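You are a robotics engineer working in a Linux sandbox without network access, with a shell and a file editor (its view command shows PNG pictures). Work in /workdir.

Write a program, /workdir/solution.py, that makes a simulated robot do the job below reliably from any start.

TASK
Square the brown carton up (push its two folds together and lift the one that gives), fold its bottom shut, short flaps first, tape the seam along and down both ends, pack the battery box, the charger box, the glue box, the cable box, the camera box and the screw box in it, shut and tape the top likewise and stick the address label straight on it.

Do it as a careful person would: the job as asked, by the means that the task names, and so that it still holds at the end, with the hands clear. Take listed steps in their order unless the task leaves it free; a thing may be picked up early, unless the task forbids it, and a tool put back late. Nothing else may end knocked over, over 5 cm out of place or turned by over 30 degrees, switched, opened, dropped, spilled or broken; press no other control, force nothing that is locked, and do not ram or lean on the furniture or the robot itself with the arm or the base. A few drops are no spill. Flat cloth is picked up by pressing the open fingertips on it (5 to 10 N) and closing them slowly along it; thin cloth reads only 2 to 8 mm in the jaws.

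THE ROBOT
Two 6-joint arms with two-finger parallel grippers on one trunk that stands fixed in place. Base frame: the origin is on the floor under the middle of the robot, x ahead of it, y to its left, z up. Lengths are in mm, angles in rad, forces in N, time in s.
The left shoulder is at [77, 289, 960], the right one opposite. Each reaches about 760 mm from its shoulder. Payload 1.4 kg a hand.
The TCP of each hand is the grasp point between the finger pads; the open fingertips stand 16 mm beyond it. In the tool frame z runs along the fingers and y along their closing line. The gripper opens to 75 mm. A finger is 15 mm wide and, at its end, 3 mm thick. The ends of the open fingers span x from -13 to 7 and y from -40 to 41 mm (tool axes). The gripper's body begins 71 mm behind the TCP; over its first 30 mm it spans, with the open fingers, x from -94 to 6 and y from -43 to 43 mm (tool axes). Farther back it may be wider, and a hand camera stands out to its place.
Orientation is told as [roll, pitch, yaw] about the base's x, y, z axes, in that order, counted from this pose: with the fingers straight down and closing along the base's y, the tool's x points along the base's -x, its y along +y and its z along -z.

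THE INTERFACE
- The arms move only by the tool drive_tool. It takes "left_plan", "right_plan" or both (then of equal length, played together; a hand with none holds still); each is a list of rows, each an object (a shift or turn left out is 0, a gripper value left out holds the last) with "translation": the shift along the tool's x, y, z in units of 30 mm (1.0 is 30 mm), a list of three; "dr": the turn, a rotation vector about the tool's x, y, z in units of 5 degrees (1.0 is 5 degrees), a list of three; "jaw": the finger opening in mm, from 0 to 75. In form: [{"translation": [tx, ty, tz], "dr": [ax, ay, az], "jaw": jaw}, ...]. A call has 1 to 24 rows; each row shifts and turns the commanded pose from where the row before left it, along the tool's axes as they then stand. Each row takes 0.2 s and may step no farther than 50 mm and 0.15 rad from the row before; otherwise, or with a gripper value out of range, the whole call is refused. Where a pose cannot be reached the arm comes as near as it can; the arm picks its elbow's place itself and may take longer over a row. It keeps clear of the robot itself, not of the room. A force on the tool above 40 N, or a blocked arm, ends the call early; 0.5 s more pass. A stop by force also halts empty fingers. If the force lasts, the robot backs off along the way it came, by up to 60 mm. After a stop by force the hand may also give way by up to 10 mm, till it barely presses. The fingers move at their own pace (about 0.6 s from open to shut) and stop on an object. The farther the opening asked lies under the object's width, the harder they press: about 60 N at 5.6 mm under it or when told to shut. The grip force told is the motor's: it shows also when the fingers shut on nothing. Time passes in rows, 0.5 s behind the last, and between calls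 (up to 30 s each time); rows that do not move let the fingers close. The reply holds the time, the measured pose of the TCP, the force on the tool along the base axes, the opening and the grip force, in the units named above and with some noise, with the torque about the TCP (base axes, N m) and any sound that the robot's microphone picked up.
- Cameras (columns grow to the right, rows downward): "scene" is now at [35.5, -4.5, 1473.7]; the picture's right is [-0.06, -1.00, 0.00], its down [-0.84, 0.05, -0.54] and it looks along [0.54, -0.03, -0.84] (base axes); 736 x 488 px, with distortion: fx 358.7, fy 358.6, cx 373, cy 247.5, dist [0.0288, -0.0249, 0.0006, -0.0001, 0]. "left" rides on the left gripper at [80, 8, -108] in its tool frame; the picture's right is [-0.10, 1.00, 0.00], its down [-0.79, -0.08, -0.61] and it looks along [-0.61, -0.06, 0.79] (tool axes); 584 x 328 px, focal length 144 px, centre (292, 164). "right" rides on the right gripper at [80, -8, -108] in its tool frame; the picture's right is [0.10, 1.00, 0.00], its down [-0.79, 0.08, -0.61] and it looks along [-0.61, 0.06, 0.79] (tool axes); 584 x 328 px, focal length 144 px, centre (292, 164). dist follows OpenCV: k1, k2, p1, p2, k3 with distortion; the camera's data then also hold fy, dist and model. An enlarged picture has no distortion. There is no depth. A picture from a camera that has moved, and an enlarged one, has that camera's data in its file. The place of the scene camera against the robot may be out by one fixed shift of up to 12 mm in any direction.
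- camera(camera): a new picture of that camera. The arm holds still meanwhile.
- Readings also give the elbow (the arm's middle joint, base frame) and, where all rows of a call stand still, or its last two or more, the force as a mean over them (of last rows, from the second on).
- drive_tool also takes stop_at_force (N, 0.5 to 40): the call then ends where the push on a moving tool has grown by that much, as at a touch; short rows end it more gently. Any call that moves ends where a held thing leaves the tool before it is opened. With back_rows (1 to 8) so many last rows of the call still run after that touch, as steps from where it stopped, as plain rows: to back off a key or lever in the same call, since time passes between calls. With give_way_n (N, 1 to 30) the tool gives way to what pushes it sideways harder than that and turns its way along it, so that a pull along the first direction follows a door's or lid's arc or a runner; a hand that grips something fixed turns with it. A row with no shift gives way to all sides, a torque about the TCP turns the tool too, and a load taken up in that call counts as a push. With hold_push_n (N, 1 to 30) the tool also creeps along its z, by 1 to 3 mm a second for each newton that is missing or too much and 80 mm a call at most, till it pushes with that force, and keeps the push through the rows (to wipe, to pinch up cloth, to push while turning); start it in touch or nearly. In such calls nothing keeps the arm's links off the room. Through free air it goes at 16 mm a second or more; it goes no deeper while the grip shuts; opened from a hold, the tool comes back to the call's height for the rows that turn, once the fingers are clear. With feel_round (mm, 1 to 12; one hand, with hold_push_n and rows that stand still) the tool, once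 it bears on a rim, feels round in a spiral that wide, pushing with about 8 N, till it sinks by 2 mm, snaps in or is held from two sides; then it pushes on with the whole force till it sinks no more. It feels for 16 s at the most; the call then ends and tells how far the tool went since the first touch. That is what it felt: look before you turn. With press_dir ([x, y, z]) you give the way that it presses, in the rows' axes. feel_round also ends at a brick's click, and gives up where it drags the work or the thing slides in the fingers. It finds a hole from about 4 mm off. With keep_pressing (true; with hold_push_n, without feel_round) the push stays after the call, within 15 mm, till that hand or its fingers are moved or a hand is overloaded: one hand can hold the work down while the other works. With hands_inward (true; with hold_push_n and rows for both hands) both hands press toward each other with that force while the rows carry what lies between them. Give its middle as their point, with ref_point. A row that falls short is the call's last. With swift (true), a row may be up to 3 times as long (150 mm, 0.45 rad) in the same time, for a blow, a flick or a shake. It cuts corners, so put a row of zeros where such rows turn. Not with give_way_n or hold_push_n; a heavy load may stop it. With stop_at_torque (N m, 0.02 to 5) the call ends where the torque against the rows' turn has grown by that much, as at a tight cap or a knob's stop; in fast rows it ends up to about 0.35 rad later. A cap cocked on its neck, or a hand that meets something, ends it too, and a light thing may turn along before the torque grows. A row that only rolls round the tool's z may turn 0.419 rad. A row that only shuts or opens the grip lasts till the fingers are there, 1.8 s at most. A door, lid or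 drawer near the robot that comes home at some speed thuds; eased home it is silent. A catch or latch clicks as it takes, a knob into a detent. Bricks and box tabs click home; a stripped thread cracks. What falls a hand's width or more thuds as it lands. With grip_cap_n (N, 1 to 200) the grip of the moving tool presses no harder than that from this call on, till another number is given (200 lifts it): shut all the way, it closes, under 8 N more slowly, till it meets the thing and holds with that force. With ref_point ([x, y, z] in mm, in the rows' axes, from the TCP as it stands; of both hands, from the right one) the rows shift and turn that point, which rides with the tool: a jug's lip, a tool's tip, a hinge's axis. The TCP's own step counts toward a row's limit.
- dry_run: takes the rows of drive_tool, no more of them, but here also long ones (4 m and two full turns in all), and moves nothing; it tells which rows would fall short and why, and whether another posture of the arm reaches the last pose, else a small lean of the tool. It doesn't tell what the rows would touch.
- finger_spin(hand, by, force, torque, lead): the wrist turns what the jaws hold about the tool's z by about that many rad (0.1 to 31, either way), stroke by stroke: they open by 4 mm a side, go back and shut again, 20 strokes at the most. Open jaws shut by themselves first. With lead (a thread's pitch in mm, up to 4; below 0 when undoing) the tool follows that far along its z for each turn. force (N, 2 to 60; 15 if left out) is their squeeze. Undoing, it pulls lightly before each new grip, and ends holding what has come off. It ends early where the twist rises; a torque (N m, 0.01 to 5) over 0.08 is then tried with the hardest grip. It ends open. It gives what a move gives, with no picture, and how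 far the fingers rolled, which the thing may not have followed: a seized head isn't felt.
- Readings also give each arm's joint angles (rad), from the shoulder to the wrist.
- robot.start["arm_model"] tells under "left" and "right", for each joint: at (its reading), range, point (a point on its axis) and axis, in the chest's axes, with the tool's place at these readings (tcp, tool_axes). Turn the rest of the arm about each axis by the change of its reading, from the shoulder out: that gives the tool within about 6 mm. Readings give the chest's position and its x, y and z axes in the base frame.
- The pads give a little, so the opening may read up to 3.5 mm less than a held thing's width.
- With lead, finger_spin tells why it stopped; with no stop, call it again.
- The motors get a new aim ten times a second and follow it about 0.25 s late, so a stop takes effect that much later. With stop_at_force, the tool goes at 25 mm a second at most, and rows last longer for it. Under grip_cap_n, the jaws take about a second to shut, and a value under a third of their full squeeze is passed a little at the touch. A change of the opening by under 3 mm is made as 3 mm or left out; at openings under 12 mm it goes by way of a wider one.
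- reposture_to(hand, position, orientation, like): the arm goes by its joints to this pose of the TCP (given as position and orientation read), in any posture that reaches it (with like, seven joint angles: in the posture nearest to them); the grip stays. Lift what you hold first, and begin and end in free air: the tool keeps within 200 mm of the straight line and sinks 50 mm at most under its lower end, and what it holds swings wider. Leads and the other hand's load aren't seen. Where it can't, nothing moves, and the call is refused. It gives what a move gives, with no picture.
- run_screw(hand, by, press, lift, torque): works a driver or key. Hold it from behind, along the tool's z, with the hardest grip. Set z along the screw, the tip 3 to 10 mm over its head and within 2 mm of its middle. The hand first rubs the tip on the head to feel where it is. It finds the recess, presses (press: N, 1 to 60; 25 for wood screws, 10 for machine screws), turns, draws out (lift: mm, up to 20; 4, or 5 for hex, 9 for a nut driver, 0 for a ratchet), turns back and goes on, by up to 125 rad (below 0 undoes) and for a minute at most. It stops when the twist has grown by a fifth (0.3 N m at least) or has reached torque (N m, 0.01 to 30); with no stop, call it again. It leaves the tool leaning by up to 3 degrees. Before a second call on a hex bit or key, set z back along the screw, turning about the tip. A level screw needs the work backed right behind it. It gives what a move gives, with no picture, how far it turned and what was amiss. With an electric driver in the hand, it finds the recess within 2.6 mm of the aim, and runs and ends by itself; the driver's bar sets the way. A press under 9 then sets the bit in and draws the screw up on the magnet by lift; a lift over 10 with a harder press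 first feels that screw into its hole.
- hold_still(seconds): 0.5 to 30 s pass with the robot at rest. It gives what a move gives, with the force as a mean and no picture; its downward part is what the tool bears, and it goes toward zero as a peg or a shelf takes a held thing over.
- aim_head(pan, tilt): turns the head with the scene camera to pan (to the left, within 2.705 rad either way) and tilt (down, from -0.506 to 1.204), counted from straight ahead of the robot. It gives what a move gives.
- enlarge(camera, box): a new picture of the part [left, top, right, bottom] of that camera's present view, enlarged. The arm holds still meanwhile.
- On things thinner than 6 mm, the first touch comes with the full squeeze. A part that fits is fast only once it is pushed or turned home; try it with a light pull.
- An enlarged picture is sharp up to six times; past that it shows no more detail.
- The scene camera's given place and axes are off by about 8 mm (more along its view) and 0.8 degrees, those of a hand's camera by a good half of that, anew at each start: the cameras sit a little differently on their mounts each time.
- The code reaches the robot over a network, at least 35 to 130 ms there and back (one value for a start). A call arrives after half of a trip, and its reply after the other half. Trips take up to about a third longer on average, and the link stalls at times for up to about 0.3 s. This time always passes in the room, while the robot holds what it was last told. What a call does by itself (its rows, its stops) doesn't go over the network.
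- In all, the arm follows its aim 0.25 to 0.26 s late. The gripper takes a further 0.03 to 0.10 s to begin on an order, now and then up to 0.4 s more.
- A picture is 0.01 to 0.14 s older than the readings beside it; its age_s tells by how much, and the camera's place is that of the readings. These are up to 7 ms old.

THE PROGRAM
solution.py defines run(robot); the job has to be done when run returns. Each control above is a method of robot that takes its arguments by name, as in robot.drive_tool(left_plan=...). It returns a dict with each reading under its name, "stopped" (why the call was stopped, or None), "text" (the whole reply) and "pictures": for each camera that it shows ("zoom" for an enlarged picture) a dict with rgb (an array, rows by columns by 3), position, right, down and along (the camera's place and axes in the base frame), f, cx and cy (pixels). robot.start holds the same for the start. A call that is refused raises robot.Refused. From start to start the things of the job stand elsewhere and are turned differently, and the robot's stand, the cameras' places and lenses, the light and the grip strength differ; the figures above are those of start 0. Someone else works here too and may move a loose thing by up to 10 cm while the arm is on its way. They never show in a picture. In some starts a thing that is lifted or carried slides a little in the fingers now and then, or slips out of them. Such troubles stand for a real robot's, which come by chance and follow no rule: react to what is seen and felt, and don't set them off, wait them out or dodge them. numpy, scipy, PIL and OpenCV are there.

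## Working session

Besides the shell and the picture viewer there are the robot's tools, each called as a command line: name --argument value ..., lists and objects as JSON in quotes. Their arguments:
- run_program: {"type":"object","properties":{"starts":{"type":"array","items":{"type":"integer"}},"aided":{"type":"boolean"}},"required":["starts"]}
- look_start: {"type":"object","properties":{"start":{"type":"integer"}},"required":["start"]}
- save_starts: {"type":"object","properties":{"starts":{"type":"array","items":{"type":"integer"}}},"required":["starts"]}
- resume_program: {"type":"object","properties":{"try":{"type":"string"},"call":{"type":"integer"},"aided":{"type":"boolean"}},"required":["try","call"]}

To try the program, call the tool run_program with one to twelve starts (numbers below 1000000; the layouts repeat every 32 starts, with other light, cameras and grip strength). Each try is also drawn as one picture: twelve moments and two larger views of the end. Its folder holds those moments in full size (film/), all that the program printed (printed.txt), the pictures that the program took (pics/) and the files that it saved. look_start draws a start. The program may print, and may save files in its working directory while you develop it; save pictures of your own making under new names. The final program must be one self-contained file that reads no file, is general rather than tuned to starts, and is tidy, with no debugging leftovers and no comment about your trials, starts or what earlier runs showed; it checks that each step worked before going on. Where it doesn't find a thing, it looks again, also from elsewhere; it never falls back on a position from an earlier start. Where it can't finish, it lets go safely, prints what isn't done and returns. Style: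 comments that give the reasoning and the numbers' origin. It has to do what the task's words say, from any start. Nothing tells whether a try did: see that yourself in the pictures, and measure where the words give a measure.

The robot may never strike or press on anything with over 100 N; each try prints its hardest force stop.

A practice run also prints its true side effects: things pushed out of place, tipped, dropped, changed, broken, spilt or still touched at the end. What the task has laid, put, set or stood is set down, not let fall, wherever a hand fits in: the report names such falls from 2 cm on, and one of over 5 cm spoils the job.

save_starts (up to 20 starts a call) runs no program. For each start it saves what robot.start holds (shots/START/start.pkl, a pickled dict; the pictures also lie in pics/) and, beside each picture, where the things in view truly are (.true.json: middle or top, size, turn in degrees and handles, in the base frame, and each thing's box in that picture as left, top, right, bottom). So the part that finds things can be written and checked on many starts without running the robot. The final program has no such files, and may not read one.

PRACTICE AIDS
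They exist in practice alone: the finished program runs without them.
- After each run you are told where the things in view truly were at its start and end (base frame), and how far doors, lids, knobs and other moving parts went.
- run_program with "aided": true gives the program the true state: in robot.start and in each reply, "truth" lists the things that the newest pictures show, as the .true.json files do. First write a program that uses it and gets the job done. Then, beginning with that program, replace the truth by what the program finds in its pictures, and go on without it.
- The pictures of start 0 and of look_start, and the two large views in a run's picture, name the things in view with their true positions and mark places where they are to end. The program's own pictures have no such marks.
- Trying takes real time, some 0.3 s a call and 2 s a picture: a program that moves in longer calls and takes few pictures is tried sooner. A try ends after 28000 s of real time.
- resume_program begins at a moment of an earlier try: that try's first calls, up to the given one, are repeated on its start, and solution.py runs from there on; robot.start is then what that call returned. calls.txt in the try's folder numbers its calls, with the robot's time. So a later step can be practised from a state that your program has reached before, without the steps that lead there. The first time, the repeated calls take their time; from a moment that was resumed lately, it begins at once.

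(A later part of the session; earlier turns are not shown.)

run_program --starts '[19,30,28,4,5,7,17,20]' --aided true

```text
start 19: the program ran to its end; ended at 1216 s after 678 calls; force stops 0; side effects: none; picture: runs/105_start19/film.png
truly, at the start (base frame, mm): battery box middle [333.0, 139.0, 749.0], turned -29.0 degrees; brown carton inside top [439.0, -35.0, 828.0], turned -75.0 degrees; charger box middle [343.0, 254.0, 757.0], turned -23.0 degrees; glue box middle [514.0, 265.0, 753.0], turned 80.0 degrees; cable box middle [321.0, 376.0, 752.0], turned -53.0 degrees; camera box middle [673.0, 101.0, 751.0], turned -119.0 degrees; screw box middle [441.0, 265.0, 750.0], turned 91.0 degrees; address label middle [633.0, 225.0, 815.0], turned -80.0 degrees; brown carton left bottom flap middle [386.0, -13.0, 749.0], turned to 0.0 degrees (shut 90.0, open 0.0); brown carton front bottom flap middle [391.0, -48.0, 742.0], turned to 0.0 degrees (shut 90.0, open 0.0); brown carton left wall middle [473.0, 11.0, 749.0], turned to 2.0 degrees (shut 90.0, open 0.0); brown carton back bottom flap middle [436.0, -212.0, 752.0], turned to 0.0 degrees (shut 90.0, open 0.0); brown carton back wall middle [526.0, -187.0, 752.0], turned to 178.0 degrees (shut 90.0, open 0.0); brown carton left top flap middle [560.0, 34.0, 749.0], turned to 0.0 degrees (shut 90.0, open 0.0); label feeder middle [659.0, 230.0, 777.0], turned -80.0 degrees; brown carton back top flap middle [617.0, -163.0, 752.0], turned to 0.0 degrees (shut 90.0, open 0.0)
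truly, at the end (base frame, mm): brown carton middle [498.0, -33.0, 792.0], turned -47.0 degrees; address label middle [408.0, -127.0, 845.0], turned -137.0 degrees
truly, parts that move: brown carton left bottom flap turns from 90 (shut) to 0 (open) degrees: 0 at the start, -0.4 to 154.3 on the way, 89.7 at the end; brown carton front bottom flap turns from 90 (shut) to 0 (open) degrees: 0 at the start, -0.1 to 90.3 on the way, 90 at the end; brown carton left wall turns from 90 (shut) to 0 (open) degrees: 2 at the start, 2 to 93 on the way, 88.3 at the end; brown carton back bottom flap turns from 90 (shut) to 0 (open) degrees: 0 at the start, 0 to 90.3 on the way, 90 at the end; brown carton back wall turns from 90 (shut) to 0 (open) degrees: 178 at the start, 45 to 178 on the way, 91.7 at the end; brown carton left top flap turns from 90 (shut) to 0 (open) degrees: 0 at the start, 0 to 159.4 on the way, 94.3 at the end; brown carton back top flap turns from 90 (shut) to 0 (open) degrees: 0 at the start, 0 to 90.3 on the way, 90.1 at the end; brown carton front top flap turns from 90 (shut) to 0 (open) degrees: 0 at the start, 0 to 90.3 on the way, 90.3 at the end
The parcel is packed, taped and labelled.

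start 30: the program ran to its end; ended at 1299 s after 701 calls; force stops 0; side effects: none; picture: runs/105_start30/film.png
truly, at the start (base frame, mm): battery box middle [304.0, 70.0, 749.0], turned 155.0 degrees; brown carton inside top [345.0, -105.0, 828.0], turned -90.0 degrees; charger box middle [273.0, 309.0, 757.0], turned 111.0 degrees; glue box middle [516.0, 278.0, 753.0], turned 138.0 degrees; cable box middle [560.0, -31.0, 752.0], turned 93.0 degrees; camera box middle [395.0, 165.0, 751.0], turned 3.0 degrees; screw box middle [375.0, 315.0, 750.0], turned -161.0 degrees; address label middle [565.0, 150.0, 815.0], turned -90.0 degrees; brown carton left bottom flap middle [300.0, -70.0, 749.0], turned to 0.0 degrees (shut 90.0, open 0.0); brown carton front bottom flap middle [296.0, -105.0, 742.0], turned to 0.0 degrees (shut 90.0, open 0.0); brown carton left wall middle [390.0, -70.0, 749.0], turned to 2.0 degrees (shut 90.0, open 0.0); brown carton back bottom flap middle [296.0, -275.0, 752.0], turned to 0.0 degrees (shut 90.0, open 0.0); brown carton back wall middle [390.0, -275.0, 752.0], turned to 178.0 degrees (shut 90.0, open 0.0); brown carton left top flap middle [480.0, -70.0, 749.0], turned to 0.0 degrees (shut 90.0, open 0.0); brown carton front top flap middle [484.0, -105.0, 742.0], turned to 0.0 degrees (shut 90.0, open 0.0); brown carton back top flap middle [484.0, -275.0, 752.0], turned to 0.0 degrees (shut 90.0, open 0.0)
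truly, at the end (base frame, mm): brown carton middle [501.0, -42.0, 792.0], turned -47.0 degrees; address label middle [412.0, -138.0, 845.0], turned -137.0 degrees; red tape gun middle [409.0, -585.0, 769.0], turned 20.0 degrees
truly, parts that move: brown carton left bottom flap turns from 90 (shut) to 0 (open) degrees: 0 at the start, 0 to 158 on the way, 89.7 at the end; brown carton front bottom flap turns from 90 (shut) to 0 (open) degrees: 0 at the start, -0.1 to 90.5 on the way, 90 at the end; brown carton left wall turns from 90 (shut) to 0 (open) degrees: 2 at the start, 2 to 92.8 on the way, 89.9 at the end; brown carton back bottom flap turns from 90 (shut) to 0 (open) degrees: 0 at the start, 0 to 90.5 on the way, 90 at the end; brown carton back wall turns from 90 (shut) to 0 (open) degrees: 178 at the start, 45 to 178 on the way, 90.1 at the end; brown carton left top flap turns from 90 (shut) to 0 (open) degrees: 0 at the start, 0 to 156.5 on the way, 92.6 at the end; brown carton front top flap turns from 90 (shut) to 0 (open) degrees: 0 at the start, -0.1 to 90.4 on the way, 90.3 at the end; brown carton back top flap turns from 90 (shut) to 0 (open) degrees: 0 at the start, 0 to 90.4 on the way, 90.2 at the end
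pack the glue box: a move was cut short (row 1 (row 1: the arm can't take that pose from this posture; short by 0.0 mm and 0.052 rad))
The parcel is packed, taped and labelled.

start 28: the program ran to its end; ended at 1346 s after 732 calls; force stops 0; side effects: none; picture: runs/105_start28/film.png
truly, at the start (base frame, mm): battery box middle [359.0, 137.0, 749.0], turned -175.0 degrees; brown carton inside top [395.0, -105.0, 828.0], turned -90.0 degrees; charger box middle [634.0, 0.0, 757.0], turned -127.0 degrees; glue box middle [317.0, 244.0, 753.0], turned -180.0 degrees; cable box middle [511.0, 201.0, 752.0], turned 155.0 degrees; camera box middle [464.0, 308.0, 751.0], turned 115.0 degrees; screw box middle [334.0, 314.0, 750.0], turned -146.0 degrees; address label middle [615.0, 150.0, 815.0], turned -90.0 degrees; brown carton left bottom flap middle [350.0, -70.0, 749.0], turned to 0.0 degrees (shut 90.0, open 0.0); brown carton front bottom flap middle [346.0, -105.0, 742.0], turned to 0.0 degrees (shut 90.0, open 0.0); brown carton left wall middle [440.0, -70.0, 749.0], turned to 2.0 degrees (shut 90.0, open 0.0); brown carton back bottom flap middle [346.0, -275.0, 752.0], turned to 0.0 degrees (shut 90.0, open 0.0); brown carton back wall middle [440.0, -275.0, 752.0], turned to 178.0 degrees (shut 90.0, open 0.0); brown carton left top flap middle [530.0, -70.0, 749.0], turned to 0.0 degrees (shut 90.0, open 0.0); label feeder middle [641.0, 150.0, 777.0], turned -90.0 degrees; brown carton back top flap middle [534.0, -275.0, 752.0], turned to 0.0 degrees (shut 90.0, open 0.0)
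truly, at the end (base frame, mm): brown carton middle [496.0, -34.0, 792.0], turned -41.0 degrees; address label middle [421.0, -133.0, 845.0], turned -131.0 degrees; red tape gun middle [444.0, -571.0, 769.0], turned 5.0 degrees
truly, parts that move: brown carton left bottom flap turns from 90 (shut) to 0 (open) degrees: 0 at the start, 0 to 156.3 on the way, 89.7 at the end; brown carton front bottom flap turns from 90 (shut) to 0 (open) degrees: 0 at the start, -0.1 to 90.3 on the way, 90 at the end; brown carton left wall turns from 90 (shut) to 0 (open) degrees: 2 at the start, 2 to 93.4 on the way, 91.5 at the end; brown carton back bottom flap turns from 90 (shut) to 0 (open) degrees: 0 at the start, 0 to 90.4 on the way, 90 at the end; brown carton back wall turns from 90 (shut) to 0 (open) degrees: 178 at the start, 45 to 178 on the way, 88.5 at the end; brown carton left top flap turns from 90 (shut) to 0 (open) degrees: 0 at the start, 0 to 154.8 on the way, 91.6 at the end; brown carton back top flap turns from 90 (shut) to 0 (open) degrees: 0 at the start, -0.5 to 90.4 on the way, 90.2 at the end; brown carton front top flap turns from 90 (shut) to 0 (open) degrees: 0 at the start, 0 to 90.4 on the way, 90.3 at the end
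The parcel is packed, taped and labelled.

start 4: the program ran to its end; ended at 1388 s after 780 calls; force stops 0; side effects: none; picture: runs/105_start4/film.png
truly, at the start (base frame, mm): battery box middle [385.0, -65.0, 749.0], turned 2.0 degrees; brown carton inside top [484.0, -221.0, 828.0], turned -90.0 degrees; charger box middle [469.0, -19.0, 757.0], turned 85.0 degrees; glue box middle [373.0, 155.0, 753.0], turned 14.0 degrees; cable box middle [545.0, -24.0, 752.0], turned 69.0 degrees; camera box middle [480.0, 163.0, 751.0], turned -36.0 degrees; screw box middle [622.0, 127.0, 750.0], turned 40.0 degrees; address label middle [665.0, 0.0, 815.0], turned -90.0 degrees; brown carton front bottom flap middle [435.0, -221.0, 742.0], turned to 0.0 degrees (shut 90.0, open 0.0); brown carton left bottom flap middle [439.0, -186.0, 749.0], turned to 0.0 degrees (shut 90.0, open 0.0); brown carton back bottom flap middle [435.0, -391.0, 752.0], turned to 0.0 degrees (shut 90.0, open 0.0); brown carton left wall middle [529.0, -186.0, 749.0], turned to 2.0 degrees (shut 90.0, open 0.0); brown carton back wall middle [528.0, -391.0, 752.0], turned to 178.0 degrees (shut 90.0, open 0.0); brown carton left top flap middle [619.0, -186.0, 749.0], turned to 0.0 degrees (shut 90.0, open 0.0); brown carton front top flap middle [623.0, -221.0, 742.0], turned to 0.0 degrees (shut 90.0, open 0.0); brown carton back top flap middle [622.0, -391.0, 752.0], turned to 0.0 degrees (shut 90.0, open 0.0)
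truly, at the end (base frame, mm): brown carton middle [482.0, -74.0, 792.0], turned -44.0 degrees; address label middle [398.0, -178.0, 845.0], turned -134.0 degrees; brown carton back wall middle [357.0, -194.0, 792.0], turned to 88.1 degrees (shut 90.0, open 0.0)
truly, parts that move: brown carton front bottom flap turns from 90 (shut) to 0 (open) degrees: 0 at the start, -0.6 to 90.3 on the way, 90 at the end; brown carton left bottom flap turns from 90 (shut) to 0 (open) degrees: 0 at the start, -2 to 157.9 on the way, 89.7 at the end; brown carton back bottom flap turns from 90 (shut) to 0 (open) degrees: 0 at the start, -1 to 90.3 on the way, 90 at the end; brown carton left wall turns from 90 (shut) to 0 (open) degrees: 2 at the start, 2 to 122.7 on the way, 91.9 at the end; brown carton back wall turns from 90 (shut) to 0 (open) degrees: 178 at the start, 45 to 178 on the way, 88.1 at the end; brown carton left top flap turns from 90 (shut) to 0 (open) degrees: 0 at the start, 0 to 153.1 on the way, 90.5 at the end; brown carton front top flap turns from 90 (shut) to 0 (open) degrees: 0 at the start, 0 to 90.3 on the way, 90.3 at the end; brown carton back top flap turns from 90 (shut) to 0 (open) degrees: 0 at the start, 0 to 90.3 on the way, 90.1 at the end
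The parcel is packed, taped and labelled.

start 5: the program ran to its end; ended at 531 s after 300 calls; force stops 0; side effects: none; picture: runs/105_start5/film.png
truly, at the start (base frame, mm): brown carton middle [440.0, -255.0, 742.0], turned -90.0 degrees; battery box middle [345.0, -55.0, 749.0], turned 165.0 degrees; brown carton inside top [395.0, -255.0, 828.0], turned -90.0 degrees; charger box middle [329.0, 20.0, 757.0], turned -3.0 degrees; glue box middle [391.0, 116.0, 753.0], turned 82.0 degrees; cable box middle [518.0, -70.0, 752.0], turned -33.0 degrees; camera box middle [508.0, 45.0, 751.0], turned -125.0 degrees; screw box middle [291.0, 178.0, 750.0], turned -126.0 degrees; address label middle [615.0, 0.0, 815.0], turned -90.0 degrees; brown carton front bottom flap middle [346.0, -255.0, 742.0], turned to 0.0 degrees (shut 90.0, open 0.0); brown carton left bottom flap middle [350.0, -220.0, 749.0], turned to 0.0 degrees (shut 90.0, open 0.0); brown carton left wall middle [440.0, -220.0, 749.0], turned to 2.0 degrees (shut 90.0, open 0.0); brown carton back bottom flap middle [346.0, -425.0, 752.0], turned to 0.0 degrees (shut 90.0, open 0.0); brown carton back wall middle [440.0, -425.0, 752.0], turned to 178.0 degrees (shut 90.0, open 0.0); brown carton left top flap middle [530.0, -220.0, 749.0], turned to 0.0 degrees (shut 90.0, open 0.0); brown carton front top flap middle [534.0, -255.0, 742.0], turned to 0.0 degrees (shut 90.0, open 0.0)
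truly, at the end (base frame, mm): brown carton middle [408.0, -97.0, 742.0], turned -88.0 degrees; battery box middle [400.0, 161.0, 749.0], turned 180.0 degrees; brown carton inside top [364.0, -99.0, 828.0], turned -88.0 degrees; charger box middle [424.0, 281.0, 757.0], turned -90.0 degrees; glue box middle [303.0, 295.0, 753.0], turned -180.0 degrees; cable box middle [500.0, 264.0, 752.0], turned -90.0 degrees; camera box middle [348.0, 235.0, 751.0], turned 180.0 degrees; screw box middle [291.0, 178.0, 750.0], turned -126.0 degrees; address label middle [615.0, 0.0, 815.0], turned -90.0 degrees; brown carton right bottom flap middle [325.0, -275.0, 808.0], turned to -0.0 degrees (shut 90.0, open 0.0); brown carton back bottom flap middle [318.0, -207.0, 878.0], turned to 0.1 degrees (shut 90.0, open 0.0); brown carton right wall middle [414.0, -272.0, 809.0], turned to 51.0 degrees (shut 90.0, open 0.0); red tape gun middle [433.0, -720.0, 769.0], turned 4.0 degrees; brown carton back wall middle [412.0, -204.0, 878.0], turned to 129.0 degrees (shut 90.0, open 0.0)
truly, parts that move: brown carton front bottom flap turns from 90 (shut) to 0 (open) degrees: 0 at the start, -0.1 to 0.7 on the way, 0.7 at the end; brown carton left bottom flap turns from 90 (shut) to 0 (open) degrees: 0 at the start, -0.6 to 0.3 on the way, -0.6 at the end; brown carton left wall turns from 90 (shut) to 0 (open) degrees: 2 at the start, 2 to 108.8 on the way, 51 at the end; brown carton back bottom flap turns from 90 (shut) to 0 (open) degrees: 0 at the start, 0 to 0.1 on the way, 0.1 at the end; brown carton back wall turns from 90 (shut) to 0 (open) degrees: 178 at the start, 45 to 178 on the way, 129 at the end; brown carton left top flap turns from 90 (shut) to 0 (open) degrees: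 0 at the start, 0 to 0 on the way, 0 at the end; brown carton front top flap turns from 90 (shut) to 0 (open) degrees: 0 at the start, 0 to 1 on the way, 1 at the end; brown carton back top flap turns from 90 (shut) to 0 (open) degrees: 0 at the start, 0 to 4.8 on the way, 1.5 at the end
turn its bottom up: a move was cut short (row 11 (row 11: the arm would meet the robot's body; short by 29.0 mm and 0.0 rad))
turn its bottom up: a move was cut short (row 11 (row 11: the arm would meet the robot's body; short by 28.0 mm and 0.0 rad))
turn its bottom up: a move was cut short (row 11 (row 11: the arm would meet the robot's body; short by 28.0 mm and 0.0 rad))
turn its bottom up: a move was cut short (row 11 (row 11: the arm would meet the robot's body; short by 29.0 mm and 0.0 rad))
turn its bottom up: a move was cut short (row 11 (row 11: the arm would meet the robot's body; short by 28.0 mm and 0.0 rad))
turn its bottom up: a move was cut short (row 11 (row 11: the arm would meet the robot's body; short by 28.0 mm and 0.0 rad))
Not done: turn its bottom up; fold the bottom flaps; tape the bottom; stand it upright; pack the battery box; pack the charger box; pack the glue box; pack the cable box; pack the camera box; pack the screw box; fold the top flaps; tape the top; stick the label on

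start 7: the program ran to its end; ended at 1340 s after 750 calls; force stops 0; side effects: none; picture: runs/105_start7/film.png
truly, at the start (base frame, mm): brown carton middle [470.0, -71.0, 742.0], turned -88.0 degrees; battery box middle [548.0, 251.0, 749.0], turned 145.0 degrees; brown carton inside top [426.0, -72.0, 828.0], turned -88.0 degrees; charger box middle [555.0, 368.0, 757.0], turned 29.0 degrees; glue box middle [422.0, 217.0, 753.0], turned 10.0 degrees; cable box middle [505.0, 136.0, 752.0], turned 14.0 degrees; camera box middle [673.0, 345.0, 751.0], turned 42.0 degrees; screw box middle [409.0, 397.0, 750.0], turned 131.0 degrees; address label middle [756.0, 189.0, 815.0], turned -84.0 degrees; brown carton left bottom flap middle [379.0, -39.0, 749.0], turned to 0.0 degrees (shut 90.0, open 0.0); brown carton front bottom flap middle [376.0, -74.0, 742.0], turned to 0.0 degrees (shut 90.0, open 0.0); brown carton left wall middle [469.0, -36.0, 749.0], turned to 2.0 degrees (shut 90.0, open 0.0); brown carton back bottom flap middle [383.0, -244.0, 752.0], turned to 0.0 degrees (shut 90.0, open 0.0); brown carton left top flap middle [559.0, -32.0, 749.0], turned to 0.0 degrees (shut 90.0, open 0.0); brown carton back wall middle [476.0, -240.0, 752.0], turned to 178.0 degrees (shut 90.0, open 0.0); brown carton back top flap middle [570.0, -237.0, 752.0], turned to 0.0 degrees (shut 90.0, open 0.0)
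truly, at the end (base frame, mm): brown carton middle [504.0, -9.0, 792.0], turned -43.0 degrees; address label middle [425.0, -107.0, 845.0], turned -132.0 degrees
truly, parts that move: brown carton left bottom flap turns from 90 (shut) to 0 (open) degrees: 0 at the start, 0 to 158.2 on the way, 89.7 at the end; brown carton front bottom flap turns from 90 (shut) to 0 (open) degrees: 0 at the start, -0.1 to 90.5 on the way, 90 at the end; brown carton left wall turns from 90 (shut) to 0 (open) degrees: 2 at the start, 2 to 93.1 on the way, 89.6 at the end; brown carton back bottom flap turns from 90 (shut) to 0 (open) degrees: 0 at the start, 0 to 90.5 on the way, 90 at the end; brown carton left top flap turns from 90 (shut) to 0 (open) degrees: 0 at the start, -1.5 to 157.5 on the way, 93.1 at the end; brown carton back wall turns from 90 (shut) to 0 (open) degrees: 178 at the start, 45 to 178 on the way, 90.4 at the end; brown carton back top flap turns from 90 (shut) to 0 (open) degrees: 0 at the start, 0 to 90.5 on the way, 90.3 at the end; brown carton front top flap turns from 90 (shut) to 0 (open) degrees: 0 at the start, 0 to 90.5 on the way, 90.4 at the end
The parcel is packed, taped and labelled.

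start 17: the program ran to its end; ended at 1211 s after 703 calls; force stops 0; side effects: none; picture: runs/105_start17/film.png
truly, at the start (base frame, mm): battery box middle [440.0, 125.0, 749.0], turned -5.0 degrees; brown carton inside top [478.0, -110.0, 828.0], turned -105.0 degrees; charger box middle [372.0, 358.0, 757.0], turned 110.0 degrees; glue box middle [646.0, 340.0, 753.0], turned 147.0 degrees; cable box middle [500.0, 373.0, 752.0], turned -43.0 degrees; camera box middle [488.0, 252.0, 751.0], turned -101.0 degrees; screw box middle [588.0, 140.0, 750.0], turned -66.0 degrees; address label middle [699.0, 165.0, 815.0], turned -111.0 degrees; brown carton front bottom flap middle [431.0, -97.0, 742.0], turned to 0.0 degrees (shut 90.0, open 0.0); brown carton left bottom flap middle [444.0, -64.0, 749.0], turned to 0.0 degrees (shut 90.0, open 0.0); brown carton back bottom flap middle [385.0, -261.0, 752.0], turned to 0.0 degrees (shut 90.0, open 0.0); brown carton left wall middle [530.0, -88.0, 749.0], turned to 2.0 degrees (shut 90.0, open 0.0); brown carton back wall middle [476.0, -286.0, 752.0], turned to 178.0 degrees (shut 90.0, open 0.0); brown carton left top flap middle [617.0, -112.0, 749.0], turned to 0.0 degrees (shut 90.0, open 0.0); brown carton back top flap middle [566.0, -311.0, 752.0], turned to 0.0 degrees (shut 90.0, open 0.0); label feeder middle [723.0, 156.0, 777.0], turned -111.0 degrees
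truly, at the end (base frame, mm): brown carton middle [512.0, -19.0, 792.0], turned -41.0 degrees; address label middle [433.0, -121.0, 845.0], turned -131.0 degrees
truly, parts that move: brown carton front bottom flap turns from 90 (shut) to 0 (open) degrees: 0 at the start, -0.1 to 90.3 on the way, 90 at the end; brown carton left bottom flap turns from 90 (shut) to 0 (open) degrees: 0 at the start, 0 to 155 on the way, 89.7 at the end; brown carton back bottom flap turns from 90 (shut) to 0 (open) degrees: 0 at the start, 0 to 90.3 on the way, 90 at the end; brown carton left wall turns from 90 (shut) to 0 (open) degrees: 2 at the start, 2 to 92.9 on the way, 90.7 at the end; brown carton back wall turns from 90 (shut) to 0 (open) degrees: 178 at the start, 45 to 178 on the way, 89.3 at the end; brown carton left top flap turns from 90 (shut) to 0 (open) degrees: 0 at the start, 0 to 148.6 on the way, 90 at the end; brown carton back top flap turns from 90 (shut) to 0 (open) degrees: 0 at the start, 0 to 90.3 on the way, 90.2 at the end; brown carton right bottom flap turns from 90 (shut) to 0 (open) degrees: -0 at the start, -0 to 151.5 on the way, 89.7 at the end
The parcel is packed, taped and labelled.

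start 20: the program ran to its end; ended at 1506 s after 858 calls; force stops 0; side effects: none; picture: runs/105_start20/film.png
truly, at the start (base frame, mm): brown carton middle [395.0, -302.0, 742.0], turned -9.0 degrees; battery box middle [323.0, -38.0, 749.0], turned -24.0 degrees; brown carton inside top [389.0, -346.0, 828.0], turned -9.0 degrees; charger box middle [346.0, 79.0, 757.0], turned -108.0 degrees; glue box middle [499.0, 49.0, 753.0], turned -120.0 degrees; cable box middle [452.0, -96.0, 752.0], turned 103.0 degrees; camera box middle [543.0, -86.0, 751.0], turned -55.0 degrees; screw box middle [578.0, 164.0, 750.0], turned -51.0 degrees; address label middle [633.0, -51.0, 815.0], turned -83.0 degrees; brown carton left wall middle [361.0, -297.0, 749.0], turned to 2.0 degrees (shut 90.0, open 0.0); brown carton left top flap middle [375.0, -208.0, 749.0], turned to 0.0 degrees (shut 90.0, open 0.0); brown carton left bottom flap middle [347.0, -385.0, 749.0], turned to 0.0 degrees (shut 90.0, open 0.0); brown carton front top flap middle [410.0, -209.0, 742.0], turned to 0.0 degrees (shut 90.0, open 0.0); brown carton front bottom flap middle [381.0, -395.0, 742.0], turned to 0.0 degrees (shut 90.0, open 0.0); brown carton back wall middle [563.0, -328.0, 752.0], turned to 178.0 degrees (shut 90.0, open 0.0); brown carton back top flap middle [578.0, -235.0, 752.0], turned to 0.0 degrees (shut 90.0, open 0.0)
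truly, at the end (base frame, mm): brown carton middle [440.0, -157.0, 792.0], turned -44.0 degrees; address label middle [353.0, -258.0, 845.0], turned -134.0 degrees; brown carton back wall middle [323.0, -286.0, 792.0], turned to 91.9 degrees (shut 90.0, open 0.0); brown carton back top flap middle [353.0, -255.0, 843.0], turned to 90.1 degrees (shut 90.0, open 0.0); brown carton right top flap middle [437.0, -277.0, 839.0], turned to 90.2 degrees (shut 90.0, open 0.0); brown carton back bottom flap middle [353.0, -255.0, 742.0], turned to 90.0 degrees (shut 90.0, open 0.0); brown carton left top flap middle [326.0, -166.0, 836.0], turned to 93.8 degrees (shut 90.0, open 0.0)
truly, parts that move: brown carton left wall turns from 90 (shut) to 0 (open) degrees: 2 at the start, 2 to 114 on the way, 88.1 at the end; brown carton left top flap turns from 90 (shut) to 0 (open) degrees: 0 at the start, 0 to 159 on the way, 93.8 at the end; brown carton left bottom flap turns from 90 (shut) to 0 (open) degrees: 0 at the start, -1.2 to 157.6 on the way, 89.7 at the end; brown carton front top flap turns from 90 (shut) to 0 (open) degrees: 0 at the start, 0 to 90.4 on the way, 90.3 at the end; brown carton front bottom flap turns from 90 (shut) to 0 (open) degrees: 0 at the start, -1.8 to 90.4 on the way, 90 at the end; brown carton back wall turns from 90 (shut) to 0 (open) degrees: 178 at the start, 45 to 178 on the way, 91.9 at the end; brown carton back top flap turns from 90 (shut) to 0 (open) degrees: 0 at the start, -0.1 to 90.3 on the way, 90.1 at the end; brown carton right top flap turns from 90 (shut) to 0 (open) degrees: -0 at the start, -0 to 151.6 on the way, 90.2 at the end
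The parcel is packed, taped and labelled.
```

```bash
cd /workdir && grep -n 'EXC\|=====\|PLAN\|> ' runs/105_start5/log.txt | cut -c1-220 | head -70; awk '/===== square/,0' runs/105_start5/log.txt | cut -c1-230 | sed -n 1,5p
```

```text
1:[  0    0] ===== look round
2:[  0    0] > look_round
49:[ 42   77] PLAN [385. -50.   0.] [420. -85.  44.] [385. -50.   0.] [ 440. -260.   -8.] table [  234. -1000.   854.   329.] board [ 727.5 -358.    -0.4]
59:[ 42   77] ===== make room
60:[ 42   77] > make_room
61:[ 42   77]  > park glue
62:[ 42   77]   > take glue
72:[ 51   96]   > put left [299. 299.   0.]
79:[ 57  106]  > park camera
80:[ 57  106]   > take camera
91:[ 67  118]   > put left [344. 239.   0.]
98:[ 73  127]  > park charger
99:[ 73  127]   > take charger
110:[ 83  139]   > put left [419. 284. -90.]
117:[ 89  149]  > park battery
118:[ 89  149]   > take battery
126:[ 96  160]   > put left [389. 164.   0.]
134:[103  168]  > park cable
135:[103  168]   > take cable
145:[112  179]   > put left [494. 269. -90.]
155:[121  192]  > park gun
156:[121  192]   > take gun
159:[123  196]   > take gun
167:[130  203]   > put right [ 294. -760.    5.]
183:[137  211] ===== square the carton up
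184:[137  211] > keep_room
194:[141  219] > slide_flat [ 440. -260.   -8.]
209:[155  252] > square_once
210:[155  252]  > hold_ledge
249:[194  339] ===== turn its bottom up
251:[195  339] > carry
252:[195  339]  > keep_room
277:[215  372] > keep_room
284:[216  372] > square_once
285:[216  372]  > hold_ledge
288:[220  384]   EXC hold_ledge Failed("a move was cut short (row 11 (row 11: the arm would meet the robot's body; short by 29.0 mm and 0.0 rad))")
289:[220  384]  EXC square_once Failed("a move was cut short (row 11 (row 11: the arm would meet the robot's body; short by 29.0 mm and 0.0 rad))")
290:[220  384] > back_off
298:[227  397] > keep_room
305:[228  397] > square_once
306:[228  397]  > hold_ledge
309:[232  407]   EXC hold_ledge Failed("a move was cut short (row 11 (row 11: the arm would meet the robot's body; short by 28.0 mm and 0.0 rad))")
310:[232  407]  EXC square_once Failed("a move was cut short (row 11 (row 11: the arm would meet the robot's body; short by 28.0 mm and 0.0 rad))")
311:[232  407] > back_off
319:[239  420] > keep_room
326:[240  420] > square_once
327:[240  420]  > hold_ledge
330:[244  431]   EXC hold_ledge Failed("a move was cut short (row 11 (row 11: the arm would meet the robot's body; short by 28.0 mm and 0.0 rad))")
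331:[244  431]  EXC square_once Failed("a move was cut short (row 11 (row 11: the arm would meet the robot's body; short by 28.0 mm and 0.0 rad))")
332:[244  431] > back_off
340:[251  443] > keep_room
347:[252  443] > square_once
348:[252  443]  > hold_ledge
351:[256  454]   EXC hold_ledge Failed("a move was cut short (row 11 (row 11: the arm would meet the robot's body; short by 29.0 mm and 0.0 rad))")
352:[256  454]  EXC square_once Failed("a move was cut short (row 11 (row 11: the arm would meet the robot's body; short by 29.0 mm and 0.0 rad))")
353:[256  454] > back_off
361:[263  466] > keep_room
368:[264  466] > square_once
369:[264  466]  > hold_ledge
372:[268  477]   EXC hold_ledge Failed("a move was cut short (row 11 (row 11: the arm would meet the robot's body; short by 28.0 mm and 0.0 rad))")
373:[268  477]  EXC square_once Failed("a move was cut short (row 11 (row 11: the arm would meet the robot's body; short by 28.0 mm and 0.0 rad))")
374:[268  477] > back_off
382:[275  489] > keep_room
389:[276  489] > square_once
390:[276  489]  > hold_ledge
393:[280  500]   EXC hold_ledge Failed("a move was cut short (row 11 (row 11: the arm would meet the robot's body; short by 28.0 mm and 0.0 rad))")
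394:[280  500]  EXC square_once Failed("a move was cut short (row 11 (row 11: the arm would meet the robot's body; short by 28.0 mm and 0.0 rad))")
395:[280  500] > back_off
399:[283  504] ===== put the tape gun back
400:[283  504] > return_gun
[137  211] ===== square the carton up
[137  211] > keep_room
[138  216]  m22 l:[152 541 983] lag[0 2 1] P[0 0 0] w0 
[139  219]  m12 r:[ 153 -542  984] lag[-1  0  0] P[0 0 0] w0 
[140  219]  FIT battery 0.91 [140] [392.4 163.9  -0.5] | true [400.0, 161.0, 749.0] 180.0 tilt 0 @140
```

View /workdir/runs/105_start5/film.png

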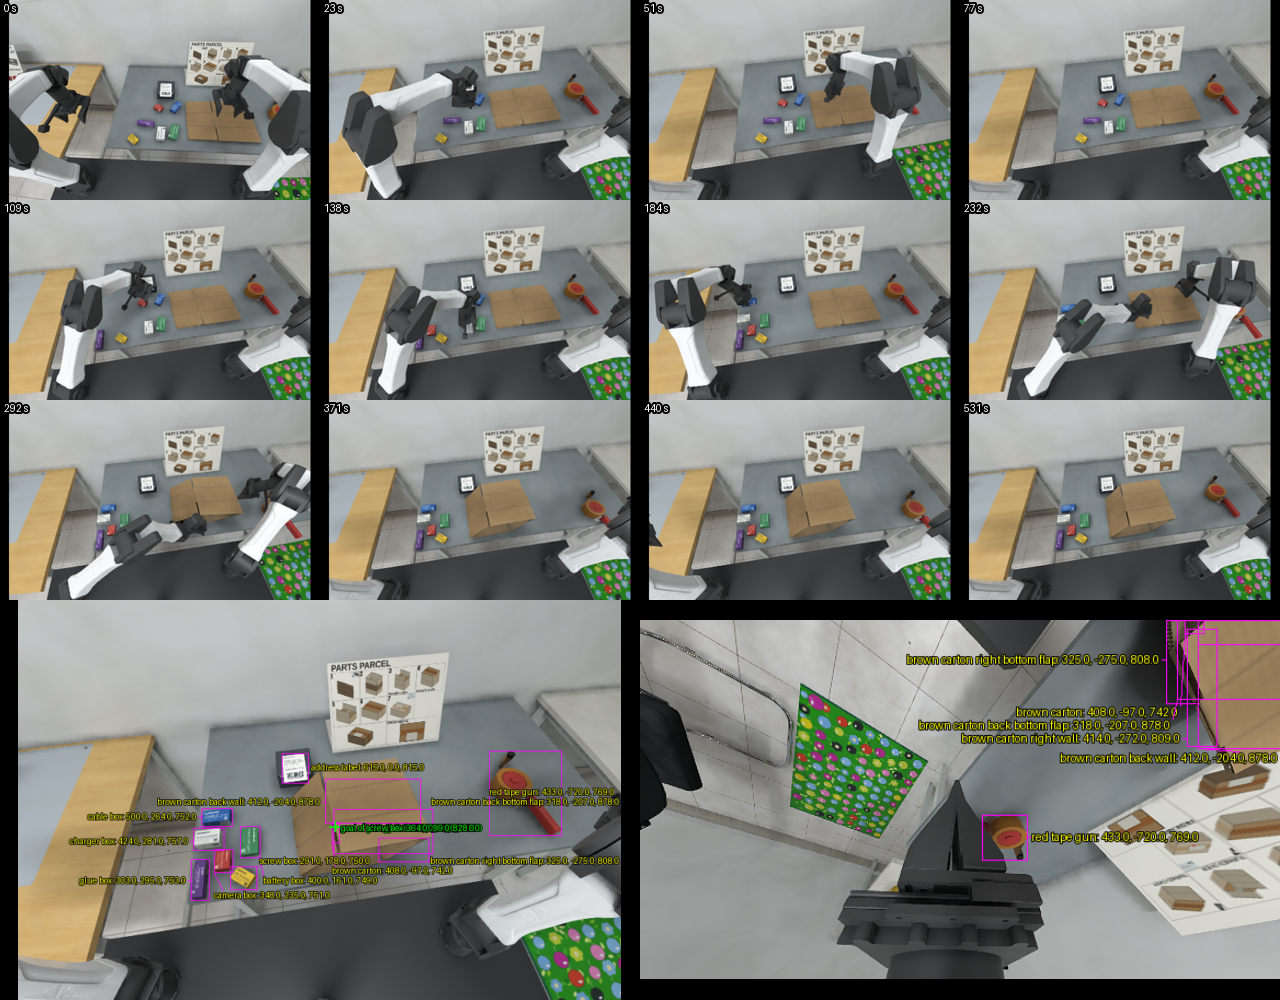

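```bash
cd /workdir && sed -n 1,400p src/job.py
```

```text
# ---------------------------------------------------------------- the job

class Job:
    def __init__(self, robot):
        self.robot, self.arms = robot, Arms(robot)
        self.scene = Scene(robot, self.arms)
        self.world, self.plan = self.scene.world, None
        self.held, self.packed, self.gun_home, self.tape_laid = {}, set(), None, False

    @property
    def carton(self):
        return self.world["carton"]

    @property
    def tipped(self):
        return round(self.carton[TIPPED])

    def supposing(self, entries, values):
        """The carton's state with these entries changed."""
        state = self.carton.copy()
        state[entries] = values
        return state

    def expect(self, entries, values):
        """Note what a move should have done to the carton, so that the next look seeks it there."""
        self.world["carton"] = self.supposing(entries, values)

    def flaps(self, short):
        """The entries of the state for the short or the long flaps that are uppermost."""
        return np.array([0, 2]) + (4 if self.tipped == 1 else 8) + (0 if short else 1)

    def shut(self, short):
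        """Flaps that are known to be shut for good have exactly 90 degrees."""
        return np.all(self.carton[self.flaps(short)] == 90)

    def check_carton(self, *others):
        """Look at the carton with the arms out of the way; one that holds the gun is aside already."""
        self.scene.rest(*(hand for hand in HANDS if hand == "left" or hand not in self.held))
        if not others and self.tipped in TOP and self.shut(short=True) and not self.shut(short=False):
            others = [self.supposing(self.flaps(short=False), angles) for angles in itertools.product((53, 25, 0), repeat=2)]
        self.scene.see_carton(*others)

    def confirm_carton(self):
        """Someone may have moved it while the hands were on their way."""
        before = self.carton
        if not self.scene.locate("carton", [self.scene.look_closer("carton")], (8, 8, 3), play=15) or distance(before, self.carton) > 12:
            raise Failed("the carton is not where it was")
        self.world["carton"] = before

    # ---- taking and putting

    def holds(self, hand):
        """Whether the hand still has its load; a lost one is forgotten."""
        if hand in self.held and self.held[hand][0] != "label" and self.arms.width(hand) < 10:
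            print(f"the {self.held[hand][0]} has slipped out")
            self.forget(hand)
        return hand in self.held

    def forget(self, hand):
        arm = self.arms.arm[hand]
        arm.load, arm.point, arm.carried = (0.0, np.zeros(3)), TIP, EMPTY
        self.held.pop(hand, None)

    def note_grip(self, hand, name, grasp):
        arm, held = self.arms.arm[hand], inverse(grasp)
        self.held[hand] = name, grasp
        self.scene.on_table.discard(name)
        arm.carried = balls_of(name, held)
        if name == "gun":
            arm.load = GUN_WEIGHT, held[0] + held[1] @ GUN_BALANCE

    def best_grasp(self, name, grasps):
        blocks = self.scene.blocks(name)
        return best_of(grasps, lambda grasp: self.plan.grasp_room(name, self.world[name], grasp, blocks))

    def still_there(self, hand, name):
        """Whether the hand sees the thing under it; if not, someone has moved it and it is sought anew."""
        if self.scene.locate_under(hand, name):
            return True
        self.scene.rest(hand)
        self.scene.find(name)
        return False

    def take(self, name, grasp):
        """Pick a thing up. False if it has been moved, so that the grasp must be chosen anew."""
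        arms, scene, hand = self.arms, self.scene, hand_for(name)
        planned, width = compose(frame_of(name, self.world[name]), grasp), width_in(name, grasp)
        jaw = best_of((width + 24, width + 14), lambda jaw: 2 * scene.room(hand, planned, scene.blocks(name), jaw=jaw))[0]
        scene.go(hand, shifted(planned, 55 * Z), jaw=min(jaw, 75))
        if not self.still_there(hand, name):
            return False
        pose = compose(frame_of(name, self.world[name]), grasp)
        if np.any(np.array(apart(pose, planned)) > (12, 8)):
            return False
        arms.line(hand, shifted(pose, 28 * Z), step=15)
        arms.settle(hand, tries=3)
        arms.line(hand, pose, step=8)
        arms.settle(hand, within=3, tries=1)
        # The fingers centre the thing between them; any other miss stays in the grasp.
        miss = pose[1].T @ (arms.pose(hand)[0] - pose[0]) * (1, 0, 1)
        arms.grip(hand, 0, grip_cap_n=200 if name == "gun" else 40)
        if not 10 < arms.grip(hand, 0) < width + 8:
            arms.grip(hand, min(jaw, 75))
            arms.shift(hand, 55 * Z, step=15)
            self.plan.missed.append(pose)
            raise Failed(f"the fingers did not close on the {name}")
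        self.note_grip(hand, name, squared(shifted(grasp, grasp[1] @ miss)))
        arms.shift(hand, 55 * Z, step=12)
        return self.holds(hand)

    def let_go(self, hand, opening):
        if not self.holds(hand):
            raise Failed("the load was lost on the way")
        self.forget(hand)
        self.arms.grip(hand, min(self.arms.width(hand) + opening, 75), grip_cap_n=200)

    def put(self, hand, place, seen_free=False):
        """The hand aims 2 mm too low, so that the load stands before the fingers open."""
        arms, scene, (name, grasp) = self.arms, self.scene, self.held[hand]
        pose = compose(frame_of(name, place), grasp)
        scene.go(hand, shifted(pose, 55 * Z))
        arms.line(hand, shifted(pose, 14 * Z), step=12)
        arms.settle(hand, within=2.5, tries=2)
        arms.line(hand, shifted(pose, -2 * Z), step=4)
        too_high = max(-arms.lag(hand)[2], 0)
        if name in BOXES and too_high > 8 and not seen_free:
            # Either the box has slid in the fingers, or another one has come to lie here.
            arms.shift(hand, 60 * Z, step=15)
            scene.rest(hand)
            return self.put(hand, self.plan.parking(name, grasp)[0] if scene.moved_boxes() else place, seen_free=True)
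        self.let_go(hand, 16)
        self.world[name] = np.array(place[:3])
        scene.on_table.add(name)
        arms.shift(hand, (60 + too_high) * Z, step=15)
        scene.locate_under(hand, name)

    def refind(self, name):
        """Seek a thing that is neither in a hand nor known to be on the table."""
        if name not in self.scene.on_table and not self.holds(hand_for(name)):
            self.scene.rest()
            self.scene.find(name)

    def draw_near(self, name, end, lean):
        """A fingertip presses on the box with 3 N and takes it along."""
        arms, scene, start = self.arms, self.scene, self.world[name]
        scene.go("left", drawing_pose(name, start, lean, 35), jaw=0)
        if not self.still_there("left", name) or distance(start, self.world[name]) > 30:
            return
        start = self.world[name]
        arms.line("left", drawing_pose(name, start, lean, 12), step=12)
        arms.settle("left", within=2, tries=3)
        arms.line("left", drawing_pose(name, start, lean), push=-3 * Z, step=4)
        arms.line("left", drawing_pose(name, end, lean), step=8)
        arms.shift("left", 35 * Z, push=0 * Z, step=9)
        self.world[name] = vec(*arms.spot("left")[:2], start[2])
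        self.still_there("left", name)

    def park(self, name, may_wait=False):
        """Move a box or the gun out of the way of the work, if possible to where it can be taken upright. One that
        may wait is not dragged through a narrow gap, where it could catch and topple."""
        hand = hand_for(name)
        for _ in range(6):
            self.refind(name)
            if self.holds(hand):
                return self.put(hand, self.plan.parking(*self.held[hand])[0])
            grasps, blocks = grasps_for(name), self.scene.obstacles(name)
            marks = [min(self.plan.grasp_room(name, self.world[name], grasp, blocks), 0.6) - 0.3 * (abs(skew_of(grasp)) > 10) for grasp in grasps]
            if name in BOXES and max(marks) < 0.35:
                end, lean, mark = self.plan.drawing(name)
                if may_wait and max(*marks, mark - 0.7) < 0:
                    return
                if mark > max(max(marks) + 0.5, -0.5):
                    self.draw_near(name, end, lean)
                    continue
            likely = [grasps[k] for k in np.argsort(np.negative(marks), kind="stable")[:4] if marks[k] > max(max(marks) - 0.25, -0.6)]
            if not likely:
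                raise Failed(f"the {name} lies out of reach")
            self.take(name, best_of(likely, lambda grasp: 0.4 + self.plan.parking(name, squared(grasp))[1])[0])
        raise Failed(f"the {name} could not be picked up")

    def fetch(self, name):
        """Take a box or the gun with the upright grasp that its use needs."""
        for _ in range(5):
            self.refind(name)
            if self.holds(hand_for(name)):
                return
            grasp, mark = self.best_grasp(name, grasps_for(name, upright=True))
            if mark < 0.1:
                self.park(name)
            else:
                self.take(name, grasp)
        raise Failed(f"the {name} could not be picked up")

    # ---- getting ready

    def look_round(self):
        self.arms.start_afresh()
        self.scene.survey()
        self.plan, self.gun_home = Plan(self.scene), self.world["gun"].copy()

    def make_room(self):
        """Things in the way go first, the leftmost before the others; then the boxes that cannot be taken upright."""
        for name, _ in list(self.held.values()):
            self.park(name)
        for limit, names in ((0, ("gun", *BOXES)), (0.6, BOXES)):
            for name in sorted(names, key=lambda name: -self.world[name][1]):
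                self.refind(name)
                if self.plan.out_of_the_way(name, self.world[name]) < limit:
                    self.park(name, may_wait=limit > 0)

    def keep_room(self):
        """Someone may have moved a box back into the way."""
        self.scene.rest()
        for name in self.scene.moved_boxes():
            if self.plan.out_of_the_way(name, self.world[name]) < 0:
                self.park(name)
        self.scene.rest()

    def see_flat(self):
        self.scene.rest()
        if not self.scene.locate("carton", [self.scene.look_closer("carton")], play=40):
            self.scene.find("carton")
            self.scene.turn_right_way_round(self.scene.look_closer("carton"))

    def slide_flat(self, end):
        """Two fingertips press on the flat carton, 4 N each, and take it along."""
        arms, start = self.arms, self.carton[:3]
        across, blocks = turn(Z, -(start[2] + wrap(end[2] - start[2]) / 2)) @ Y, self.scene.blocks("carton")

        def poses(hand, option):
            spot = vec(0, -HALF_WIDE, TABLE + 2 * CARD) + SIDE[hand] * option[0] * across
            way = [local(flat_between(start, end, t), *spot) for t in np.linspace(0, 1, 5)]
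            facing = heading(way[2] - SHOULDER[hand])
            return [tip_at(point, leaning(facing, option[1], 0, 60 * SIDE[hand])) for point in way]

        def rating(hand, option):
            return min(self.scene.room(hand, pose, blocks, (0, 0, -4)) for pose in poses(hand, option)[::2])

        spreads = (150, 110) if abs(across[1]) > 0.8 else (110,)
        ways = both(lambda hand: poses(hand, best_of(itertools.product(spreads, (15, 30, 45, 0, 55)), functools.partial(rating, hand))[0]))
        for hand in HANDS:
            self.scene.go(hand, shifted(ways[hand][0], 35 * Z), jaw=0)
        arms.together(lambda hand: shifted(ways[hand][0], 12 * Z), step=12)
        arms.together(lambda hand: ways[hand][0], lambda hand: -4 * Z, step=4)
        slip = both(lambda hand: (arms.spot(hand) - arms.spot(hand, ways[hand][0])) * (1, 1, 0))
        arms.follow(both(lambda hand: [shifted(pose, slip[hand]) for pose in ways[hand][1:]]), step=8)
        for _ in range(2):
            # Friction holds the soft arms back: they go on by what they lack.
            lack = both(lambda hand: (arms.spot(hand, ways[hand][-1]) + slip[hand] - arms.spot(hand)) * (1, 1, 0))
            arms.together(lambda hand: shifted(arms.goal(hand), 0.8 * lack[hand]), step=6)
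        arms.together(lambda hand: shifted(arms.goal(hand), -arms.lag(hand) * (1, 1, 0)))
        arms.together(lambda hand: shifted(arms.goal(hand), 35 * Z), lambda hand: 0 * Z, step=9)
        self.expect(slice(3), end)

    def lay_ready(self):
        """Drag the flat carton to the squaring place, 30 degrees at most at a time."""
        self.see_flat()
        stops = self.plan.drag_route(self.carton[:3]) if distance(self.carton, self.plan.squaring) > 12 else []
        for stop in stops:
            for _ in range(8):
                if distance(self.carton, stop) < (12 if stop is stops[-1] else 25):
                    break
                self.slide_flat(flat_between(self.carton, stop, 30 / max(30, abs(wrap(stop[2] - self.carton[2])))))
                self.see_flat()
            else:
                raise Failed("the flat carton does not follow the fingers")

    # ---- squaring up

    def hold_ledge(self):
        """The lower layer's flap juts 4 mm beyond the upper one's, with a gap between them: the left fingertip feels
        for the table, goes into that gap and holds the lower layer down."""
        arms, scene = self.arms, self.scene
        arms.arm["left"].point = TIP_CORNER
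        scene.go("left", ledge_pose(self.carton, -150, TABLE + 30), jaw=0, but=["carton"] if self.carton[WALLS] < 10 else ())
        if not scene.locate("carton", [scene.look("left")], (4, 4, 1), play=10):
            self.confirm_carton()
        place = self.carton[:3]
        arms.line("left", ledge_pose(place, -150, TABLE + 10), step=10)
        arms.settle("left")
        arms.line("left", ledge_pose(place, -150, TABLE - 5), step=2)
        table = arms.spot("left")[2]
        for ahead in (-146, -129):
            arms.line("left", ledge_pose(place, ahead, table + 6), step=4)
            arms.settle("left", within=1, tries=3)
        # Right in against the card before it presses, or it slips off the ledge; the carton yields by 4 mm.
        arms.line("left", ledge_pose(place, -125, table + 1), step=2)
        arms.line("left", arms.goal("left"), push=turn(Z, place[2]) @ LEDGE_PUSH, rows=4)
        self.expect(slice(2), local(place, 4, 0, 0)[:2])

    def raise_wall(self, place, angles, table, force=1.5):
        push = turn(Z, place[2]) @ vec(0, sin(angles[-1] + 30), cos(angles[-1])) * force
        self.arms.follow({"right": [lifting_pose(place, angle, table) for angle in angles]}, push={"right": push}, step=6)

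    def square_once(self):
        arms, scene, table = self.arms, self.scene, TABLE + 2.5
        self.hold_ledge()
        place, walls, K = self.carton[:3], self.carton[WALLS], turn(Z, self.carton[2])
        if walls < 25:
            beside = shifted(lifting_pose(place, 0), -K @ Y * 17)
            scene.go("right", shifted(beside, 30 * Z), jaw=0, but=["carton"])
            arms.line("right", shifted(beside, 10 * Z), step=10)
            arms.settle("right", within=2, tries=2)
            arms.line("right", shifted(beside, -3 * Z), push=-3 * Z, step=4)
            table = arms.spot("right")[2]
            # Slowly, or the fingertip sticks on the table and then jumps at the card.
            arms.line("right", tip_at(local(place, -35, -286, table), beside[1]), push=K @ vec(0, 4, -3), step=1.5)
            self.raise_wall(place, (3, 6, 10), table, 3)
            self.raise_wall(place, (15, 20, 30, 40), table)
            self.expect(WALLS, 38)
            if not scene.locate("carton", [scene.look_closer("carton")], (8, 8, 3, 10)) or self.carton[WALLS] < 20:
                self.raise_wall(place, (30, 20, 10, 3), table, 0)
                self.expect(WALLS, 2)
                raise Failed("the right fold did not give")
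            walls = 40
        else:
            walls = max(walls - 25, 20)
            scene.go("right", shifted(lifting_pose(place, walls), -K @ Y * 40), jaw=0, but=["carton"])
        # The creases spring back by a third, and less the longer they are held: so the walls go as far as they can.
        self.raise_wall(place, np.linspace(walls, 90, 6), table)
        self.raise_wall(place, (105, 120, 135, 148), table)
        arms.hold(8)
        self.raise_wall(place, (135, 120, 105, 90, 75, 60), table, 0)
        arms.shift("right", K @ vec(0, -50, 20))
        arms.line("left", arms.goal("left"), push=0 * Z, rows=3)
        arms.shift("left", K @ vec(-20, 0, 35), step=10)
        self.expect(WALLS, 88)

    def square_up(self):
        for _ in range(4):
            self.keep_room()
            if self.carton[WALLS] < 25:
                self.expect(WALLS, 2)
                self.lay_ready()
            self.square_once()
            self.arms.arm["left"].point = TIP
            self.check_carton(self.supposing(WALLS, 55), self.supposing(WALLS, 5))
            if self.carton[WALLS] > 85:
                self.plan.keep_out = self.plan.keep_out_when_square
                return
        raise Failed("the walls spring back")

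    # ---- moving the carton

    def carry(self, way_from):
        """Both fingertips squeeze the end walls and take the carton through the stops that way_from gives."""
        self.keep_room()
        arms, way = self.arms, way_from(self.carton)
        leans, mark = self.plan.pokes(way, self.scene.blocks("carton"))
        if mark < -0.6:
            raise Failed("the hands cannot get at the carton's ends")

        def go(stop, off=0.0, squeeze=0.0, effort=lambda hand: 0, **options):
            arms.together(lambda hand: poke_pose(hand, stop, leans[hand], off),
                          lambda hand: turn(Z, stop[1]) @ Y * -SIDE[hand] * squeeze + effort(hand), **options)

        def share(last, stop, hand):
            """Each hand bears half the weight in the air, and half the friction, a third of that, on the table."""
            half = (CARTON_WEIGHT + BOX_WEIGHT * len(self.packed)) / 2
            if way[1][0][2] > way[0][0][2] + 1:
                return half * Z * (stop is not way[-1])
            return half / 3 * unit(poke_pose(hand, stop, leans[hand])[0] - poke_pose(hand, last, leans[hand])[0])

        for hand in HANDS:
            self.scene.go(hand, poke_pose(hand, way[0], leans[hand], 40), jaw=0)
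        if not self.scene.locate("carton", [self.scene.look(hand) for hand in HANDS], (8, 8, 3, 3), play=15):
            self.confirm_carton()
        way = way_from(self.carton)
        go(way[0], 17)
        arms.settle(*HANDS, within=2, tries=2)
        go(way[0], 2, step=5)
        go(way[0], squeeze=squeeze_for(way), rows=4)
        if abs(np.linalg.norm(arms.spot("left") - arms.spot("right")) - 2 * (HALF_LONG + CARD)) > 15:
            raise Failed("the fingertips are not on the end walls")
        # An arm that pauses far behind its command may be taken for blocked, and would then let go.
        with arms.without_pause():
            for last, stop in zip(way, way[1:]):
                go(stop, squeeze=squeeze_for(way), effort=functools.partial(share, last, stop), step=18, rows=3)
            go(way[-1], rows=3)
        go(way[-1], 40, step=8)

    def move_to(self, place):
        for _ in range(3):
            if distance(self.carton, place) < 14:
                return
            self.carry(lambda start: moving_way(start, place, self.tipped))
            self.expect(slice(3), place)
            self.check_carton()
        raise Failed("the carton does not go where it should")

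    def tip_till(self, tipped):
        """The open tube is taken only once, straight from where it was squared up: each squeeze may shear it."""
        self.check_carton()
        for _ in range(5):
            if self.tipped == tipped:
                return
            if self.tipped > 0:
                self.move_to(self.plan.tipping)
```

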